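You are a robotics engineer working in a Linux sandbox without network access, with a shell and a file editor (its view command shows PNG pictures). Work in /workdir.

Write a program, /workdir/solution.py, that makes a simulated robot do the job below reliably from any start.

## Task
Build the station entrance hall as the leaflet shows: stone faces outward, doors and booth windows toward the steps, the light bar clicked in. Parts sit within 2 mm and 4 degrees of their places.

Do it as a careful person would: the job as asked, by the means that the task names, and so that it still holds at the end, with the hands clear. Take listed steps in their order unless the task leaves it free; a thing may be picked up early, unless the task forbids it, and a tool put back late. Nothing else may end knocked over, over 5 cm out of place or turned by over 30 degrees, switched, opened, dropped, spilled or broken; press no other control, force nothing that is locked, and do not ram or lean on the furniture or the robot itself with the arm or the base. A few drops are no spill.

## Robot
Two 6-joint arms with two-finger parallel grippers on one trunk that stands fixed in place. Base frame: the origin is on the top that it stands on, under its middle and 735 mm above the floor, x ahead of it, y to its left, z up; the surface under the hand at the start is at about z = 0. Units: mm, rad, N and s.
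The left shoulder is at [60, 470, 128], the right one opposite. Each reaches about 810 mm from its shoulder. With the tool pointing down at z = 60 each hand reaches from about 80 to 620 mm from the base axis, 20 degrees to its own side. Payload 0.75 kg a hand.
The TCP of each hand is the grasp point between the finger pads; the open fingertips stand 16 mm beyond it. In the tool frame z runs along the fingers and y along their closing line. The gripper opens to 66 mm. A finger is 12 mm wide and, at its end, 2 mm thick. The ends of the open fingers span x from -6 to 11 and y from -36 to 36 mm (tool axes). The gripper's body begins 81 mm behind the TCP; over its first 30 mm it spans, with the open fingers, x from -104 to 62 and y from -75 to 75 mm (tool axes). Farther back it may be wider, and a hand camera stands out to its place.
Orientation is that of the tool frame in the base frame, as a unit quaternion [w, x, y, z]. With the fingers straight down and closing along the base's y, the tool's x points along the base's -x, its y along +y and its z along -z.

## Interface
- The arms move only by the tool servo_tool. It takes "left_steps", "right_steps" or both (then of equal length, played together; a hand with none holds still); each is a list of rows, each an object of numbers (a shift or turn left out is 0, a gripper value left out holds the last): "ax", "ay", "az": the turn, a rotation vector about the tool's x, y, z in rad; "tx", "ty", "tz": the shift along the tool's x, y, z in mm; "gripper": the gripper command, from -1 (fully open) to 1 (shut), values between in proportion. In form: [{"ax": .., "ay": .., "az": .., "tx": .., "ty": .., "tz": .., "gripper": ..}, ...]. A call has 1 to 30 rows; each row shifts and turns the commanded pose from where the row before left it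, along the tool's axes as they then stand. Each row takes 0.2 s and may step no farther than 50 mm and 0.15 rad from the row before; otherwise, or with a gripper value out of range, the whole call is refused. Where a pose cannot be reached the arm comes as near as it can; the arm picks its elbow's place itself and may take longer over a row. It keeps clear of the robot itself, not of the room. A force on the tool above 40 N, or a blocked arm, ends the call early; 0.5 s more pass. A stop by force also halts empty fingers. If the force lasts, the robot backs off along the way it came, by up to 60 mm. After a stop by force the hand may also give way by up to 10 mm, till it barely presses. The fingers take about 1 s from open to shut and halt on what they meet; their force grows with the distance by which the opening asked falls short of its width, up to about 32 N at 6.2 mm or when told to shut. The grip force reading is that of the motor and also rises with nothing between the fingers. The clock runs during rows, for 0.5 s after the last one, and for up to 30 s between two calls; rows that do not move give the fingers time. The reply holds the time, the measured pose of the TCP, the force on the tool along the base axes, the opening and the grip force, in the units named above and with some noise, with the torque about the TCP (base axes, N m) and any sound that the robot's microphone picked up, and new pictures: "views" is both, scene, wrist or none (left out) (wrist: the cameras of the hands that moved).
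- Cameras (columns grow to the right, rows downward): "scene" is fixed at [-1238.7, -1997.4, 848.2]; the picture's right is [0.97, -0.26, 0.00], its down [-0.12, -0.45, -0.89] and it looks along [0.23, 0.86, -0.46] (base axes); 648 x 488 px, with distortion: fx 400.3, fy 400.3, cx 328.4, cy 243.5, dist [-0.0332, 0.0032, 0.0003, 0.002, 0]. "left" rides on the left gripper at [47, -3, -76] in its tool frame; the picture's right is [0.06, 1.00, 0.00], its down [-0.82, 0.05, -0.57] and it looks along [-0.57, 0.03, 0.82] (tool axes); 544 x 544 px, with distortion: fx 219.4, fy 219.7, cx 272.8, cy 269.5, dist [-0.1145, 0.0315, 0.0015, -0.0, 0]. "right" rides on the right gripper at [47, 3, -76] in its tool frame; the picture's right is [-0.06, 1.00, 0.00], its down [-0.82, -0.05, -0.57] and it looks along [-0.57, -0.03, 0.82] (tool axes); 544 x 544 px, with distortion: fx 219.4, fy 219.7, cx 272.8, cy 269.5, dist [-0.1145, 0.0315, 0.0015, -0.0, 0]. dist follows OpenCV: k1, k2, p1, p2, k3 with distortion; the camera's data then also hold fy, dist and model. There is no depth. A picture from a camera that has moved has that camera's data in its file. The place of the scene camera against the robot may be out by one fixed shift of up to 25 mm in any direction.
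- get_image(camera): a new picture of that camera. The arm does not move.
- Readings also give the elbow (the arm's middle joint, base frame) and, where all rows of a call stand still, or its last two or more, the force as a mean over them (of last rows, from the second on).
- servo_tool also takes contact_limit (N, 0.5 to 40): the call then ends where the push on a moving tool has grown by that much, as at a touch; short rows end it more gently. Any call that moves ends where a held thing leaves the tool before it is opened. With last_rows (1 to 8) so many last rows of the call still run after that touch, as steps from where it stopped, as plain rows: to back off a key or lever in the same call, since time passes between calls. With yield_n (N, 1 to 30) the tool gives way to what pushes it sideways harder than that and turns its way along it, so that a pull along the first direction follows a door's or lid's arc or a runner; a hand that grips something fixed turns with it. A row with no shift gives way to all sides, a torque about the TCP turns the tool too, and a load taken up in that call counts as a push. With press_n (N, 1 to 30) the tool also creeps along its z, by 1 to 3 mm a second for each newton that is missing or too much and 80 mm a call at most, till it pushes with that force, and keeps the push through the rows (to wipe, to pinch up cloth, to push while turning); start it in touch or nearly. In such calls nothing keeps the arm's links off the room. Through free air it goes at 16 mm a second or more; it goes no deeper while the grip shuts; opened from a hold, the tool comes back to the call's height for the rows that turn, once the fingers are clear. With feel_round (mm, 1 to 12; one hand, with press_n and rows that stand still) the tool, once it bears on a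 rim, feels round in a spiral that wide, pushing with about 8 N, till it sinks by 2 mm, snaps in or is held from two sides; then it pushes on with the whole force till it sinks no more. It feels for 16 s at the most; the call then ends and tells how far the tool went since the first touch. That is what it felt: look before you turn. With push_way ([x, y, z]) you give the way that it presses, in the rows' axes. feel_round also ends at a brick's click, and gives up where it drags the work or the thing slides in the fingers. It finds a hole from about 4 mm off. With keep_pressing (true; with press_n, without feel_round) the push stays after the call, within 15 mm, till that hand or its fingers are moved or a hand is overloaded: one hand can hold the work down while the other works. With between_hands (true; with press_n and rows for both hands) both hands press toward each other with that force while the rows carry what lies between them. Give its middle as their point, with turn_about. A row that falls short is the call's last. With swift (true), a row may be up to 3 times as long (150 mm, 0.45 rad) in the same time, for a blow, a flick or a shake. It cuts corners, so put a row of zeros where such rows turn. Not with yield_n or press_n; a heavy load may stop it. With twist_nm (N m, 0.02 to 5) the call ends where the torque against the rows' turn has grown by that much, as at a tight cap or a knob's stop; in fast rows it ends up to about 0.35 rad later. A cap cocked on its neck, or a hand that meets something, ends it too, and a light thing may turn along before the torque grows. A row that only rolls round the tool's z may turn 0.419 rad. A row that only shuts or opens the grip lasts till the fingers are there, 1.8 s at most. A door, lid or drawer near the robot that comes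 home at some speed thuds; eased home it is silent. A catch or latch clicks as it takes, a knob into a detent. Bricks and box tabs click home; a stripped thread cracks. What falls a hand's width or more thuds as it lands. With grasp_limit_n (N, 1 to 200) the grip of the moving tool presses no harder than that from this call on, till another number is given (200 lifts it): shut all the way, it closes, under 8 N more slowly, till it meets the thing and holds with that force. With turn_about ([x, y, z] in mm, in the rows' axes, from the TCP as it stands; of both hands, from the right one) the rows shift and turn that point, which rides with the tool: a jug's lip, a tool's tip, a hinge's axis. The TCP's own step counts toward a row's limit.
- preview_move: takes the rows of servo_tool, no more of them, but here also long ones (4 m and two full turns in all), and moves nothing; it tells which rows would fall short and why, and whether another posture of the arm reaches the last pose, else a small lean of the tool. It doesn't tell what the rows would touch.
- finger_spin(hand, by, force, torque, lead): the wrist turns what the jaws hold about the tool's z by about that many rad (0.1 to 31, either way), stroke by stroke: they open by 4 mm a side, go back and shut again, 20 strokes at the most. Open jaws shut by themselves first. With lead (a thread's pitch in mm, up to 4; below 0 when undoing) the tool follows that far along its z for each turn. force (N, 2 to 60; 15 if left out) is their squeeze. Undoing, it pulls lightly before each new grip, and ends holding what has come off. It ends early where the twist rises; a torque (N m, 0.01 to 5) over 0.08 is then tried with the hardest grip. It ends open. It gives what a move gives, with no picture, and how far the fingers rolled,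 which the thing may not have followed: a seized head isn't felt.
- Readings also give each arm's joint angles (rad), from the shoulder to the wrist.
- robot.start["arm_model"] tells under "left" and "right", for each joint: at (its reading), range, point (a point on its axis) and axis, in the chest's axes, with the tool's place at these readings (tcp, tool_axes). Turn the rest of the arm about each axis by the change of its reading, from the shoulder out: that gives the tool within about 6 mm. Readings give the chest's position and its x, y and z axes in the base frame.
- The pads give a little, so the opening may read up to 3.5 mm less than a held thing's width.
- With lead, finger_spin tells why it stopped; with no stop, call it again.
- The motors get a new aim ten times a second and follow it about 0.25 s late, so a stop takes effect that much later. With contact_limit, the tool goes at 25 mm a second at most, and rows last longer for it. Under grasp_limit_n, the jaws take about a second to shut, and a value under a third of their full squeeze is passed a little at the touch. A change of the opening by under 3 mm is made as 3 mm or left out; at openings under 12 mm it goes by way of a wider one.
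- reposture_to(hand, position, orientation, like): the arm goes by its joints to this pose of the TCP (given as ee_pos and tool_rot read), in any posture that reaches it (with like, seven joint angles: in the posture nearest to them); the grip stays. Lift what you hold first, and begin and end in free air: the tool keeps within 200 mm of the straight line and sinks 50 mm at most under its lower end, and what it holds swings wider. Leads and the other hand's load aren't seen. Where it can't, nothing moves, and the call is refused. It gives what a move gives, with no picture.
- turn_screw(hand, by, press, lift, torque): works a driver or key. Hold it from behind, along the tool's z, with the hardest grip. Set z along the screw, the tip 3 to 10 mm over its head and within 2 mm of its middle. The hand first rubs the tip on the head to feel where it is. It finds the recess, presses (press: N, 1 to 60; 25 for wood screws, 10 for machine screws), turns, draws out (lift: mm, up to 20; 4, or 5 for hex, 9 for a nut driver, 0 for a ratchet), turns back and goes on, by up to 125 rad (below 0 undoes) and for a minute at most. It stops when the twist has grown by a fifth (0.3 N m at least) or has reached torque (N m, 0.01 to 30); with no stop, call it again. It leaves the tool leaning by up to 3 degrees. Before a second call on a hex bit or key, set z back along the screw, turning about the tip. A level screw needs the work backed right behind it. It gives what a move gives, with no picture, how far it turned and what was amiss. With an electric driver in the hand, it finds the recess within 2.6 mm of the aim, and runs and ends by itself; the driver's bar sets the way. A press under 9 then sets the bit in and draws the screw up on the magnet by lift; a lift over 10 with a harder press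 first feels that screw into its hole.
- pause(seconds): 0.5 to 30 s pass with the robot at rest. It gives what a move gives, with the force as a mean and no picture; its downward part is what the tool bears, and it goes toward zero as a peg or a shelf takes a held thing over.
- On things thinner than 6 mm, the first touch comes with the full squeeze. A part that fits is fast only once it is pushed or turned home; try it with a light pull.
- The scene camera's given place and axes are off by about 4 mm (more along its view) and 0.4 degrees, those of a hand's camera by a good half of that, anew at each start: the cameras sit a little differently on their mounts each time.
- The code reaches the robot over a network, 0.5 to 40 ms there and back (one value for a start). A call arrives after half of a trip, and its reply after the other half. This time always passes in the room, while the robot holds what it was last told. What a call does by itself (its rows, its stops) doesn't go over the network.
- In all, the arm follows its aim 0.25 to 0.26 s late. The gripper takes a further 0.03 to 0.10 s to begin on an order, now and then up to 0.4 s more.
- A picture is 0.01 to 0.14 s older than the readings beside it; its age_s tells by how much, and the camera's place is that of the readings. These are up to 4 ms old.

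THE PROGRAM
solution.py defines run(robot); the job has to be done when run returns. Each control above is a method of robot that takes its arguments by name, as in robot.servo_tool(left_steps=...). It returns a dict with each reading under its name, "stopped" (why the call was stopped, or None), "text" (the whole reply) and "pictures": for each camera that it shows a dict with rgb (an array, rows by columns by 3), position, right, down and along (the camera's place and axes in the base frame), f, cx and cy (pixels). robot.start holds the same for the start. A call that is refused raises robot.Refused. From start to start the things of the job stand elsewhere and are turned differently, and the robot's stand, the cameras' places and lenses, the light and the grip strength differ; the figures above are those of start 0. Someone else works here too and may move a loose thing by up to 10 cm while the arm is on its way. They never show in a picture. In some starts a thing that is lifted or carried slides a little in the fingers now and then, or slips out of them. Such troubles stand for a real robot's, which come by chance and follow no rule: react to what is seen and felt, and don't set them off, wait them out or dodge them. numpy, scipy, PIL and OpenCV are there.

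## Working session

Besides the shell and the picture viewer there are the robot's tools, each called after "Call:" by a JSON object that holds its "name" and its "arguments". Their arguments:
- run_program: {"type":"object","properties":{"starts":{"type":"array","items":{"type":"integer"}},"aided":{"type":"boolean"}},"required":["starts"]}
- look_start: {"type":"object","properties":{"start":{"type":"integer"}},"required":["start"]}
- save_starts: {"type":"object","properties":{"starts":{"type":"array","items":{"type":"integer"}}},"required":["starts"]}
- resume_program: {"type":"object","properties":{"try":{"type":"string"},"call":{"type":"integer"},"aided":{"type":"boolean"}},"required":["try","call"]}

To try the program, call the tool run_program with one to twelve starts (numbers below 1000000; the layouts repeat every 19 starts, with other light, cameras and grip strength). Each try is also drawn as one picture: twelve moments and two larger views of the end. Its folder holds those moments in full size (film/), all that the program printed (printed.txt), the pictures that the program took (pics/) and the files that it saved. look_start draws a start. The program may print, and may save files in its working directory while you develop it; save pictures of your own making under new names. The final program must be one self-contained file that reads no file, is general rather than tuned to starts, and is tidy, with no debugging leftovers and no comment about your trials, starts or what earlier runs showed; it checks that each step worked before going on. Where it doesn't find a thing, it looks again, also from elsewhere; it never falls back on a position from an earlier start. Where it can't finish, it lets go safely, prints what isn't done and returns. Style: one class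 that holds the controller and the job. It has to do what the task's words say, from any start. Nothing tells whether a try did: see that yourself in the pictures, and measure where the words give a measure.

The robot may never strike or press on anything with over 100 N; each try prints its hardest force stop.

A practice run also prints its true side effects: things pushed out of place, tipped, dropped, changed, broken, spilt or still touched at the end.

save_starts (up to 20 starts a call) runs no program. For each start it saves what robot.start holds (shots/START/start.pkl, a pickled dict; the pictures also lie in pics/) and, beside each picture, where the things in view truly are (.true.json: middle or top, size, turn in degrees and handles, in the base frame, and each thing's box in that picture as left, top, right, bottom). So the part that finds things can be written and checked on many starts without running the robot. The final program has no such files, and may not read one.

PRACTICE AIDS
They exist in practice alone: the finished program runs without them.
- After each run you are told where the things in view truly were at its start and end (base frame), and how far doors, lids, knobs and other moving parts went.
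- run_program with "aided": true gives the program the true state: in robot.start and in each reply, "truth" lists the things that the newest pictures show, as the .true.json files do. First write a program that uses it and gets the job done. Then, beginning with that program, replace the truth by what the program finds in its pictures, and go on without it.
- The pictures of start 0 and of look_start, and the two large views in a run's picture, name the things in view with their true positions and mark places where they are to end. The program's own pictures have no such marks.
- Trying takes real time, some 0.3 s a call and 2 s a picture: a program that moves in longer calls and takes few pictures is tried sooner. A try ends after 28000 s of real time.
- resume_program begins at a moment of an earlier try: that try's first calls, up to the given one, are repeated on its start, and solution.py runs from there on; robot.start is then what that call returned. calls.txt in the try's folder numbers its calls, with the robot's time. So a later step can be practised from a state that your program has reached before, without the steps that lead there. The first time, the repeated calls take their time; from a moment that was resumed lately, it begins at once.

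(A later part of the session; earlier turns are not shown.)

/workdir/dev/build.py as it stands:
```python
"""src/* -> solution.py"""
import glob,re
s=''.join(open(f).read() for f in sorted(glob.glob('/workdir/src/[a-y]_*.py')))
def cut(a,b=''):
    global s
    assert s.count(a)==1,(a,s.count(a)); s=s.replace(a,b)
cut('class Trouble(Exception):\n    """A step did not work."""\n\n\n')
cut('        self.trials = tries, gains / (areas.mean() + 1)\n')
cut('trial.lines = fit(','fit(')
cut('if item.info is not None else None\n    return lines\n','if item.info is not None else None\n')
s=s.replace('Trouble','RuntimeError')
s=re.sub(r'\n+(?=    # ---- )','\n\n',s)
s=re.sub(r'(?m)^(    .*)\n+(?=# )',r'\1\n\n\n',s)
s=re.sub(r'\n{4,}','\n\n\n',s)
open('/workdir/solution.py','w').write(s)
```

Call:
{"name": "run_program", "arguments": {"starts": [129,130,131,132,133,134,135,136,137,138,139,140], "aided": true}}

```text
start 129: the program ran to its end; ended at 1605 s after 1109 calls; force stops 0; side effects: none; picture: runs/049_start129/film.png
truly, at the start (base frame, mm): window wall middle [405.0, -65.0, 59.0], turned -90.0 degrees; door wall middle [350.0, -65.0, 59.0], turned -90.0 degrees; short side wall middle [295.0, -15.0, 59.0], turned -90.0 degrees; short side wall middle [295.0, -115.0, 59.0], turned -90.0 degrees; ticket booth middle [146.0, -249.0, 18.0], turned -76.0 degrees; column middle [235.0, 35.0, 62.0], turned -90.0 degrees; column middle [235.0, -5.0, 62.0], turned -90.0 degrees; column middle [235.0, -45.0, 62.0], turned -90.0 degrees; column middle [235.0, -85.0, 62.0], turned -90.0 degrees; column middle [235.0, -125.0, 62.0], turned -90.0 degrees; column middle [235.0, -165.0, 62.0], turned -90.0 degrees; ceiling frame middle [247.0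, -516.0, 20.0], turned -107.0 degrees; gabled roof middle [430.0, -550.0, 31.0], turned -90.0 degrees; clock turret middle [444.0, -112.0, 31.0], turned 25.0 degrees; dome middle [475.0, -412.0, 24.0], turned -90.0 degrees; light bar middle [458.0, -300.0, 13.0], turned -90.0 degrees
truly, at the end (base frame, mm): window wall middle [402.0, -300.0, 66.0], turned 90.0 degrees; door wall middle [337.0, -300.0, 66.0], turned -90.0 degrees; short side wall middle [369.0, -381.0, 66.0], turned 0.0 degrees; short side wall middle [370.0, -220.0, 66.0], turned 180.0 degrees; column middle [303.0, -221.0, 69.0], turned 0.0 degrees; column middle [303.0, -253.0, 69.0], turned -90.0 degrees; column middle [303.0, -285.0, 69.0], turned -90.0 degrees; column middle [303.0, -317.0, 69.0], turned -90.0 degrees; column middle [303.0, -349.0, 69.0], turned -90.0 degrees; column middle [303.0, -381.0, 69.0], turned 180.0 degrees; ceiling frame middle [352.0, -301.0, 127.0], turned -90.0 degrees; gabled roof middle [352.0, -301.0, 155.0], turned 90.0 degrees; clock turret middle [352.0, -300.0, 193.0], turned -90.0 degrees; dome middle [352.0, -300.0, 223.0], turned -145.0 degrees; stepped podium middle [343.0, -300.0, 15.0], turned -90.0 degrees; green project board middle [450.0, -300.0, 8.0], turned -90.0 degrees

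start 130: the program ran to its end; ended at 1566 s after 1035 calls; force stops 0; side effects: none; picture: runs/049_start130/film.png
truly, at the start (base frame, mm): window wall middle [405.0, 35.0, 59.0], turned -90.0 degrees; door wall middle [350.0, 35.0, 59.0], turned -90.0 degrees; short side wall middle [295.0, 85.0, 59.0], turned -90.0 degrees; double bench middle [66.0, 107.0, 9.0], turned 58.0 degrees; short side wall middle [295.0, -15.0, 59.0], turned -90.0 degrees; double bench middle [181.0, -413.0, 15.0], turned 0.0 degrees; ticket booth middle [129.0, -177.0, 18.0], turned 51.0 degrees; column middle [235.0, 135.0, 62.0], turned -90.0 degrees; column middle [235.0, 95.0, 62.0], turned -90.0 degrees; column middle [235.0, 55.0, 62.0], turned -90.0 degrees; column middle [235.0, 15.0, 62.0], turned -90.0 degrees; column middle [235.0, -25.0, 62.0], turned -90.0 degrees; column middle [235.0, -65.0, 62.0], turned -90.0 degrees; ceiling frame middle [275.0, -435.0, 20.0], turned -90.0 degrees; gabled roof middle [430.0, -450.0, 31.0], turned -90.0 degrees; clock turret middle [285.0, -72.0, 31.0], turned -81.0 degrees
truly, at the end (base frame, mm): window wall middle [402.0, -200.0, 66.0], turned 90.0 degrees; door wall middle [338.0, -200.0, 66.0], turned -90.0 degrees; short side wall middle [370.0, -280.0, 66.0], turned 0.0 degrees; short side wall middle [369.0, -120.0, 66.0], turned 180.0 degrees; column middle [303.0, -120.0, 69.0], turned 90.0 degrees; column middle [303.0, -151.0, 69.0], turned 90.0 degrees; column middle [303.0, -184.0, 69.0], turned 90.0 degrees; column middle [303.0, -216.0, 69.0], turned -90.0 degrees; column middle [303.0, -247.0, 69.0], turned -90.0 degrees; column middle [303.0, -280.0, 69.0], turned -179.0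 degrees; ceiling frame middle [352.0, -200.0, 127.0], turned -90.0 degrees; gabled roof middle [351.0, -200.0, 155.0], turned -90.0 degrees; clock turret middle [351.0, -199.0, 193.0], turned 90.0 degrees; dome middle [351.0, -199.0, 223.0], turned 167.0 degrees; stepped podium middle [342.0, -200.0, 15.0], turned -90.0 degrees; green project board middle [450.0, -200.0, 8.0], turned -90.0 degrees

start 131: the program ran to its end; ended at 1519 s after 1011 calls; force stops 0; side effects: none; picture: runs/049_start131/film.png
truly, at the start (base frame, mm): window wall middle [405.0, 35.0, 59.0], turned -90.0 degrees; door wall middle [350.0, 35.0, 59.0], turned -90.0 degrees; short side wall middle [295.0, 85.0, 59.0], turned -90.0 degrees; short side wall middle [295.0, -15.0, 59.0], turned -90.0 degrees; double bench middle [103.0, -359.0, 9.0], turned -26.0 degrees; ticket booth middle [448.0, 41.0, 27.0], turned -40.0 degrees; column middle [235.0, 135.0, 62.0], turned -90.0 degrees; column middle [235.0, 95.0, 62.0], turned -90.0 degrees; column middle [235.0, 55.0, 62.0], turned -90.0 degrees; column middle [235.0, 15.0, 62.0], turned -90.0 degrees; column middle [235.0, -25.0, 62.0], turned -90.0 degrees; column middle [235.0, -65.0, 62.0], turned -90.0 degrees; ceiling frame middle [275.0, -435.0, 20.0], turned -90.0 degrees; gabled roof middle [456.0, -531.0, 31.0], turned 155.0 degrees; clock turret middle [366.0, 173.0, 31.0], turned 158.0 degrees; dome middle [231.0, -314.0, 24.0], turned -10.0 degrees
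truly, at the end (base frame, mm): window wall middle [402.0, -200.0, 66.0], turned 90.0 degrees; door wall middle [337.0, -201.0, 66.0], turned -90.0 degrees; short side wall middle [370.0, -280.0, 66.0], turned 0.0 degrees; short side wall middle [370.0, -120.0, 66.0], turned -180.0 degrees; column middle [303.0, -120.0, 69.0], turned 90.0 degrees; column middle [303.0, -153.0, 69.0], turned -90.0 degrees; column middle [303.0, -184.0, 69.0], turned -90.0 degrees; column middle [303.0, -217.0, 69.0], turned -90.0 degrees; column middle [303.0, -249.0, 69.0], turned -90.0 degrees; column middle [303.0, -281.0, 69.0], turned -180.0 degrees; ceiling frame middle [352.0, -201.0, 127.0], turned -90.0 degrees; gabled roof middle [352.0, -201.0, 155.0], turned 90.0 degrees; clock turret middle [352.0, -201.0, 193.0], turned 90.0 degrees; dome middle [352.0, -201.0, 223.0], turned -105.0 degrees; stepped podium middle [342.0, -200.0, 15.0], turned -90.0 degrees; green project board middle [450.0, -200.0, 8.0], turned -90.0 degrees

start 132: the program ran to its end; ended at 1449 s after 997 calls; force stops 0; side effects: none; picture: runs/049_start132/film.png
truly, at the start (base frame, mm): window wall middle [405.0, 35.0, 59.0], turned -90.0 degrees; door wall middle [350.0, 35.0, 59.0], turned -90.0 degrees; short side wall middle [295.0, 85.0, 59.0], turned -90.0 degrees; short side wall middle [295.0, -15.0, 59.0], turned -90.0 degrees; double bench middle [97.0, -328.0, 9.0], turned 103.0 degrees; ticket booth middle [105.0, -74.0, 18.0], turned -54.0 degrees; column middle [235.0, 135.0, 62.0], turned -90.0 degrees; column middle [235.0, 95.0, 62.0], turned -90.0 degrees; column middle [235.0, 55.0, 62.0], turned -90.0 degrees; column middle [235.0, 15.0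, 62.0], turned -90.0 degrees; column middle [235.0, -25.0, 62.0], turned -90.0 degrees; column middle [235.0, -65.0, 62.0], turned -90.0 degrees; ceiling frame middle [275.0, -435.0, 20.0], turned -90.0 degrees; gabled roof middle [430.0, -450.0, 31.0], turned -90.0 degrees; clock turret middle [459.0, -76.0, 31.0], turned -180.0 degrees; dome middle [386.0, -330.0, 24.0], turned -174.0 degrees
truly, at the end (base frame, mm): window wall middle [401.0, -200.0, 66.0], turned 90.0 degrees; door wall middle [338.0, -200.0, 66.0], turned -90.0 degrees; short side wall middle [369.0, -280.0, 66.0], turned 0.0 degrees; short side wall middle [369.0, -120.0, 66.0], turned -180.0 degrees; column middle [303.0, -120.0, 69.0], turned 90.0 degrees; column middle [303.0, -152.0, 69.0], turned 90.0 degrees; column middle [303.0, -184.0, 69.0], turned 89.0 degrees; column middle [303.0, -216.0, 69.0], turned -90.0 degrees; column middle [303.0, -248.0, 69.0], turned -90.0 degrees; column middle [303.0, -280.0, 69.0], turned -180.0 degrees; ceiling frame middle [352.0, -201.0, 127.0], turned -90.0 degrees; gabled roof middle [352.0, -200.0, 155.0], turned -90.0 degrees; clock turret middle [352.0, -200.0, 193.0], turned -90.0 degrees; dome middle [352.0, -200.0, 223.0], turned 107.0 degrees; stepped podium middle [343.0, -200.0, 15.0], turned -90.0 degrees; green project board middle [450.0, -200.0, 8.0], turned -90.0 degrees

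start 133: the program ran to its end; ended at 1414 s after 917 calls; force stops 0; side effects: none; picture: runs/049_start133/film.png
truly, at the start (base frame, mm): window wall middle [405.0, 35.0, 59.0], turned -90.0 degrees; door wall middle [350.0, 35.0, 59.0], turned -90.0 degrees; short side wall middle [295.0, 85.0, 59.0], turned -90.0 degrees; double bench middle [133.0, 17.0, 9.0], turned 179.0 degrees; short side wall middle [295.0, -15.0, 59.0], turned -90.0 degrees; double bench middle [218.0, -311.0, 18.0], turned 143.0 degrees; ticket booth middle [229.0, -152.0, 27.0], turned 142.0 degrees; column middle [235.0, 135.0, 62.0], turned -90.0 degrees; column middle [235.0, 95.0, 62.0], turned -90.0 degrees; column middle [235.0, 55.0, 62.0], turned -90.0 degrees; column middle [235.0, 15.0, 62.0], turned -90.0 degrees; column middle [235.0, -25.0, 62.0], turned -90.0 degrees; column middle [235.0, -65.0, 62.0], turned -90.0 degrees; ceiling frame middle [275.0, -435.0, 20.0], turned -90.0 degrees; gabled roof middle [430.0, -450.0, 31.0], turned -90.0 degrees; clock turret middle [469.0, -153.0, 31.0], turned 145.0 degrees
truly, at the end (base frame, mm): window wall middle [402.0, -200.0, 66.0], turned 90.0 degrees; door wall middle [337.0, -200.0, 66.0], turned -90.0 degrees; short side wall middle [370.0, -280.0, 66.0], turned 0.0 degrees; short side wall middle [369.0, -120.0, 66.0], turned -180.0 degrees; column middle [303.0, -120.0, 69.0], turned 90.0 degrees; column middle [303.0, -152.0, 69.0], turned 90.0 degrees; column middle [303.0, -184.0, 69.0], turned 90.0 degrees; column middle [303.0, -216.0, 69.0], turned -90.0 degrees; column middle [303.0, -248.0, 69.0], turned -90.0 degrees; column middle [303.0, -280.0, 69.0], turned -180.0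 degrees; ceiling frame middle [352.0, -200.0, 127.0], turned -90.0 degrees; gabled roof middle [352.0, -200.0, 155.0], turned -90.0 degrees; clock turret middle [353.0, -200.0, 193.0], turned -180.0 degrees; dome middle [352.0, -200.0, 223.0], turned 100.0 degrees; stepped podium middle [342.0, -200.0, 15.0], turned -90.0 degrees; green project board middle [450.0, -200.0, 8.0], turned -90.0 degrees

start 134: the program ran to its end; ended at 1415 s after 959 calls; force stops 0; side effects: none; picture: runs/049_start134/film.png
truly, at the start (base frame, mm): window wall middle [405.0, 35.0, 59.0], turned -90.0 degrees; door wall middle [350.0, 35.0, 59.0], turned -90.0 degrees; short side wall middle [295.0, 85.0, 59.0], turned -90.0 degrees; double bench middle [451.0, 42.0, 18.0], turned -148.0 degrees; short side wall middle [295.0, -15.0, 59.0], turned -90.0 degrees; double bench middle [221.0, -244.0, 18.0], turned -32.0 degrees; ticket booth middle [131.0, -203.0, 18.0], turned 57.0 degrees; column middle [235.0, 135.0, 62.0], turned -90.0 degrees; column middle [235.0, 95.0, 62.0], turned -90.0 degrees; column middle [235.0, 55.0, 62.0], turned -90.0 degrees; column middle [235.0, 15.0, 62.0], turned -90.0 degrees; column middle [235.0, -25.0, 62.0], turned -90.0 degrees; column middle [235.0, -65.0, 62.0], turned -90.0 degrees; ceiling frame middle [283.0, -474.0, 20.0], turned 93.0 degrees; gabled roof middle [474.0, -539.0, 31.0], turned -40.0 degrees; clock turret middle [312.0, -70.0, 31.0], turned -68.0 degrees
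truly, at the end (base frame, mm): window wall middle [402.0, -200.0, 66.0], turned 90.0 degrees; door wall middle [338.0, -201.0, 66.0], turned -90.0 degrees; short side wall middle [369.0, -280.0, 66.0], turned 0.0 degrees; short side wall middle [369.0, -120.0, 66.0], turned 180.0 degrees; column middle [304.0, -120.0, 69.0], turned 89.0 degrees; column middle [304.0, -152.0, 69.0], turned 90.0 degrees; column middle [303.0, -184.0, 69.0], turned -90.0 degrees; column middle [303.0, -216.0, 69.0], turned -90.0 degrees; column middle [303.0, -248.0, 69.0], turned -90.0 degrees; column middle [303.0, -280.0, 69.0], turned 180.0 degrees; ceiling frame middle [352.0, -200.0, 127.0], turned -90.0 degrees; gabled roof middle [352.0, -200.0, 155.0], turned -90.0 degrees; clock turret middle [352.0, -200.0, 193.0], turned 90.0 degrees; dome middle [352.0, -200.0, 223.0], turned -152.0 degrees; stepped podium middle [342.0, -200.0, 15.0], turned -90.0 degrees; green project board middle [450.0, -200.0, 8.0], turned -90.0 degrees

start 135: the program ran to its end; ended at 1514 s after 995 calls; force stops 0; side effects: none; picture: runs/049_start135/film.png
truly, at the start (base frame, mm): window wall middle [405.0, 35.0, 59.0], turned -90.0 degrees; door wall middle [350.0, 35.0, 59.0], turned -90.0 degrees; short side wall middle [295.0, 85.0, 59.0], turned -90.0 degrees; double bench middle [183.0, -33.0, 15.0], turned -16.0 degrees; short side wall middle [295.0, -15.0, 59.0], turned -90.0 degrees; double bench middle [140.0, -228.0, 9.0], turned 58.0 degrees; ticket booth middle [55.0, -101.0, 18.0], turned -177.0 degrees; column middle [235.0, 135.0, 62.0], turned -90.0 degrees; column middle [235.0, 95.0, 62.0], turned -90.0 degrees; column middle [235.0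, 55.0, 62.0], turned -90.0 degrees; column middle [235.0, 15.0, 62.0], turned -90.0 degrees; column middle [235.0, -25.0, 62.0], turned -90.0 degrees; column middle [235.0, -65.0, 62.0], turned -90.0 degrees; ceiling frame middle [268.0, -415.0, 20.0], turned 77.0 degrees; gabled roof middle [430.0, -450.0, 31.0], turned -90.0 degrees; clock turret middle [467.0, 52.0, 31.0], turned -75.0 degrees
truly, at the end (base frame, mm): window wall middle [402.0, -200.0, 66.0], turned 90.0 degrees; door wall middle [337.0, -200.0, 66.0], turned -90.0 degrees; short side wall middle [370.0, -280.0, 66.0], turned 0.0 degrees; short side wall middle [369.0, -120.0, 66.0], turned 180.0 degrees; column middle [303.0, -120.0, 69.0], turned 90.0 degrees; column middle [303.0, -152.0, 69.0], turned 90.0 degrees; column middle [303.0, -184.0, 69.0], turned 90.0 degrees; column middle [303.0, -216.0, 69.0], turned -90.0 degrees; column middle [303.0, -248.0, 69.0], turned -90.0 degrees; column middle [303.0, -280.0, 69.0], turned -180.0 degrees; ceiling frame middle [352.0, -201.0, 127.0], turned -90.0 degrees; gabled roof middle [352.0, -200.0, 155.0], turned -90.0 degrees; clock turret middle [352.0, -200.0, 193.0], turned -90.0 degrees; dome middle [352.0, -200.0, 223.0], turned 95.0 degrees; stepped podium middle [342.0, -200.0, 15.0], turned -90.0 degrees; green project board middle [450.0, -200.0, 8.0], turned -90.0 degrees

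start 136: the program ran to its end; ended at 1406 s after 967 calls; force stops 0; side effects: none; picture: runs/049_start136/film.png
truly, at the start (base frame, mm): window wall middle [405.0, 35.0, 59.0], turned -90.0 degrees; door wall middle [350.0, 35.0, 59.0], turned -90.0 degrees; short side wall middle [295.0, 85.0, 59.0], turned -90.0 degrees; double bench middle [152.0, -70.0, 9.0], turned 110.0 degrees; short side wall middle [295.0, -15.0, 59.0], turned -90.0 degrees; double bench middle [218.0, -293.0, 18.0], turned -105.0 degrees; ticket booth middle [247.0, -118.0, 27.0], turned 96.0 degrees; column middle [235.0, 135.0, 62.0], turned -90.0 degrees; column middle [235.0, 95.0, 62.0], turned -90.0 degrees; column middle [235.0, 55.0, 62.0], turned -90.0 degrees; column middle [235.0, 15.0, 62.0], turned -90.0 degrees; column middle [235.0, -25.0, 62.0], turned -90.0 degrees; column middle [235.0, -65.0, 62.0], turned -90.0 degrees; ceiling frame middle [274.0, -512.0, 20.0], turned -88.0 degrees; gabled roof middle [431.0, -429.0, 31.0], turned -96.0 degrees; clock turret middle [150.0, -149.0, 13.0], turned -178.0 degrees
truly, at the end (base frame, mm): window wall middle [402.0, -200.0, 66.0], turned 90.0 degrees; door wall middle [337.0, -200.0, 66.0], turned -90.0 degrees; short side wall middle [369.0, -280.0, 66.0], turned 0.0 degrees; short side wall middle [370.0, -120.0, 66.0], turned 180.0 degrees; column middle [304.0, -119.0, 69.0], turned 90.0 degrees; column middle [303.0, -151.0, 69.0], turned 90.0 degrees; column middle [303.0, -183.0, 69.0], turned 90.0 degrees; column middle [303.0, -215.0, 69.0], turned -90.0 degrees; column middle [303.0, -248.0, 69.0], turned -90.0 degrees; column middle [303.0, -280.0, 69.0], turned 180.0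 degrees; ceiling frame middle [352.0, -200.0, 127.0], turned -90.0 degrees; gabled roof middle [351.0, -200.0, 155.0], turned 90.0 degrees; clock turret middle [351.0, -200.0, 193.0], turned 0.0 degrees; dome middle [351.0, -200.0, 223.0], turned 90.0 degrees; stepped podium middle [343.0, -200.0, 15.0], turned -90.0 degrees; green project board middle [450.0, -200.0, 8.0], turned -90.0 degrees

start 137: the program ran to its end; ended at 1489 s after 1011 calls; force stops 0; side effects: none; picture: runs/049_start137/film.png
truly, at the start (base frame, mm): window wall middle [405.0, 35.0, 59.0], turned -90.0 degrees; door wall middle [350.0, 35.0, 59.0], turned -90.0 degrees; short side wall middle [295.0, 85.0, 59.0], turned -90.0 degrees; double bench middle [203.0, -104.0, 18.0], turned -15.0 degrees; short side wall middle [295.0, -15.0, 59.0], turned -90.0 degrees; double bench middle [101.0, -236.0, 9.0], turned 109.0 degrees; ticket booth middle [194.0, 2.0, 27.0], turned 107.0 degrees; column middle [235.0, 135.0, 62.0], turned -90.0 degrees; column middle [235.0, 95.0, 62.0], turned -90.0 degrees; column middle [235.0, 55.0, 62.0], turned -90.0 degrees; column middle [235.0, 15.0, 62.0], turned -90.0 degrees; column middle [235.0, -25.0, 62.0], turned -90.0 degrees; column middle [235.0, -65.0, 62.0], turned -90.0 degrees; ceiling frame middle [259.0, -412.0, 20.0], turned 104.0 degrees; gabled roof middle [430.0, -450.0, 31.0], turned -90.0 degrees; clock turret middle [475.0, -82.0, 31.0], turned -90.0 degrees
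truly, at the end (base frame, mm): window wall middle [402.0, -199.0, 66.0], turned 90.0 degrees; door wall middle [338.0, -200.0, 66.0], turned -90.0 degrees; short side wall middle [370.0, -280.0, 66.0], turned 0.0 degrees; short side wall middle [370.0, -120.0, 66.0], turned 180.0 degrees; column middle [303.0, -119.0, 69.0], turned 90.0 degrees; column middle [303.0, -151.0, 69.0], turned 90.0 degrees; column middle [303.0, -183.0, 69.0], turned 90.0 degrees; column middle [303.0, -216.0, 69.0], turned -90.0 degrees; column middle [304.0, -248.0, 69.0], turned -90.0 degrees; column middle [304.0, -280.0, 69.0], turned -180.0 degrees; ceiling frame middle [352.0, -200.0, 127.0], turned -90.0 degrees; gabled roof middle [352.0, -200.0, 155.0], turned -90.0 degrees; clock turret middle [352.0, -200.0, 193.0], turned 0.0 degrees; dome middle [352.0, -200.0, 223.0], turned 44.0 degrees; stepped podium middle [343.0, -200.0, 15.0], turned -90.0 degrees; green project board middle [450.0, -200.0, 8.0], turned -90.0 degrees

start 138: the program ran to its end; ended at 1435 s after 958 calls; force stops 0; side effects: none; picture: runs/049_start138/film.png
truly, at the start (base frame, mm): window wall middle [405.0, 35.0, 59.0], turned -90.0 degrees; door wall middle [350.0, 35.0, 59.0], turned -90.0 degrees; short side wall middle [295.0, 85.0, 59.0], turned -90.0 degrees; double bench middle [234.0, -189.0, 18.0], turned -17.0 degrees; short side wall middle [295.0, -15.0, 59.0], turned -90.0 degrees; ticket booth middle [135.0, -196.0, 18.0], turned 55.0 degrees; column middle [235.0, 135.0, 62.0], turned -90.0 degrees; column middle [235.0, 95.0, 62.0], turned -90.0 degrees; column middle [235.0, 55.0, 62.0], turned -90.0 degrees; column middle [235.0, 15.0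, 62.0], turned -90.0 degrees; column middle [235.0, -25.0, 62.0], turned -90.0 degrees; column middle [235.0, -65.0, 62.0], turned -90.0 degrees; ceiling frame middle [275.0, -435.0, 20.0], turned -90.0 degrees; gabled roof middle [430.0, -450.0, 31.0], turned -90.0 degrees; clock turret middle [460.0, -40.0, 31.0], turned -108.0 degrees; dome middle [177.0, -377.0, 19.0], turned 14.0 degrees
truly, at the end (base frame, mm): window wall middle [402.0, -200.0, 66.0], turned 90.0 degrees; door wall middle [338.0, -201.0, 66.0], turned -90.0 degrees; short side wall middle [370.0, -280.0, 66.0], turned 0.0 degrees; short side wall middle [369.0, -120.0, 66.0], turned -180.0 degrees; column middle [303.0, -120.0, 69.0], turned 90.0 degrees; column middle [303.0, -152.0, 69.0], turned 90.0 degrees; column middle [303.0, -184.0, 69.0], turned 90.0 degrees; column middle [303.0, -216.0, 69.0], turned -90.0 degrees; column middle [303.0, -248.0, 69.0], turned -90.0 degrees; column middle [303.0, -280.0, 69.0], turned 180.0 degrees; ceiling frame middle [352.0, -200.0, 127.0], turned -90.0 degrees; gabled roof middle [352.0, -200.0, 155.0], turned -90.0 degrees; clock turret middle [352.0, -199.0, 193.0], turned 0.0 degrees; dome middle [352.0, -199.0, 223.0], turned 52.0 degrees; stepped podium middle [342.0, -200.0, 15.0], turned -90.0 degrees; green project board middle [450.0, -200.0, 8.0], turned -90.0 degrees

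start 139: the program ran to its end; ended at 1470 s after 975 calls; force stops 0; side effects: none; picture: runs/049_start139/film.png
truly, at the start (base frame, mm): window wall middle [405.0, 35.0, 59.0], turned -90.0 degrees; door wall middle [350.0, 35.0, 59.0], turned -90.0 degrees; short side wall middle [295.0, 85.0, 59.0], turned -90.0 degrees; double bench middle [192.0, -39.0, 18.0], turned -38.0 degrees; short side wall middle [295.0, -15.0, 59.0], turned -90.0 degrees; ticket booth middle [132.0, -129.0, 18.0], turned -55.0 degrees; column middle [235.0, 135.0, 62.0], turned -90.0 degrees; column middle [235.0, 95.0, 62.0], turned -90.0 degrees; column middle [235.0, 55.0, 62.0], turned -90.0 degrees; column middle [235.0, 15.0, 62.0], turned -90.0 degrees; column middle [235.0, -25.0, 62.0], turned -90.0 degrees; column middle [235.0, -65.0, 62.0], turned -90.0 degrees; ceiling frame middle [275.0, -435.0, 20.0], turned -90.0 degrees; gabled roof middle [414.0, -446.0, 31.0], turned -90.0 degrees; clock turret middle [454.0, 111.0, 31.0], turned 90.0 degrees; dome middle [455.0, -321.0, 24.0], turned -173.0 degrees
truly, at the end (base frame, mm): window wall middle [402.0, -200.0, 66.0], turned 90.0 degrees; door wall middle [338.0, -201.0, 66.0], turned -90.0 degrees; short side wall middle [371.0, -280.0, 66.0], turned 0.0 degrees; short side wall middle [369.0, -120.0, 66.0], turned -180.0 degrees; column middle [304.0, -280.0, 69.0], turned -180.0 degrees; column middle [303.0, -121.0, 69.0], turned 90.0 degrees; column middle [304.0, -152.0, 69.0], turned 90.0 degrees; column middle [304.0, -185.0, 69.0], turned -90.0 degrees; column middle [304.0, -216.0, 69.0], turned -90.0 degrees; column middle [304.0, -249.0, 69.0], turned -90.0 degrees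; ceiling frame middle [352.0, -201.0, 127.0], turned -90.0 degrees; gabled roof middle [353.0, -201.0, 155.0], turned -90.0 degrees; clock turret middle [352.0, -201.0, 193.0], turned -90.0 degrees; dome middle [353.0, -201.0, 223.0], turned 101.0 degrees; stepped podium middle [343.0, -200.0, 15.0], turned -90.0 degrees; green project board middle [450.0, -200.0, 8.0], turned -90.0 degrees

start 140: the program ran to its end; ended at 1543 s after 1015 calls; force stops 0; side effects: none; picture: runs/049_start140/film.png
truly, at the start (base frame, mm): window wall middle [405.0, 35.0, 59.0], turned -90.0 degrees; door wall middle [350.0, 35.0, 59.0], turned -90.0 degrees; short side wall middle [295.0, 85.0, 59.0], turned -90.0 degrees; double bench middle [194.0, 69.0, 18.0], turned 83.0 degrees; short side wall middle [295.0, -15.0, 59.0], turned -90.0 degrees; double bench middle [110.0, -233.0, 9.0], turned 25.0 degrees; ticket booth middle [194.0, -198.0, 27.0], turned -55.0 degrees; column middle [235.0, 135.0, 62.0], turned -90.0 degrees; column middle [235.0, 95.0, 62.0], turned -90.0 degrees; column middle [235.0, 55.0, 62.0], turned -90.0 degrees; column middle [235.0, 15.0, 62.0], turned -90.0 degrees; column middle [235.0, -25.0, 62.0], turned -90.0 degrees; column middle [235.0, -65.0, 62.0], turned -90.0 degrees; ceiling frame middle [270.0, -517.0, 20.0], turned -88.0 degrees; gabled roof middle [430.0, -450.0, 31.0], turned -90.0 degrees; clock turret middle [475.0, -82.0, 31.0], turned -90.0 degrees
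truly, at the end (base frame, mm): window wall middle [401.0, -200.0, 66.0], turned 90.0 degrees; door wall middle [337.0, -200.0, 66.0], turned -90.0 degrees; short side wall middle [370.0, -280.0, 66.0], turned 0.0 degrees; short side wall middle [370.0, -120.0, 66.0], turned -180.0 degrees; column middle [303.0, -120.0, 69.0], turned 90.0 degrees; column middle [303.0, -152.0, 69.0], turned 89.0 degrees; column middle [303.0, -184.0, 69.0], turned 89.0 degrees; column middle [303.0, -216.0, 69.0], turned -90.0 degrees; column middle [303.0, -248.0, 69.0], turned -90.0 degrees; column middle [303.0, -280.0, 69.0], turned 180.0 degrees; ceiling frame middle [352.0, -200.0, 127.0], turned -90.0 degrees; gabled roof middle [351.0, -200.0, 155.0], turned 90.0 degrees; clock turret middle [351.0, -200.0, 193.0], turned -90.0 degrees; dome middle [351.0, -200.0, 223.0], turned -14.0 degrees; stepped podium middle [342.0, -200.0, 15.0], turned -90.0 degrees; green project board middle [450.0, -200.0, 8.0], turned -90.0 degrees
```

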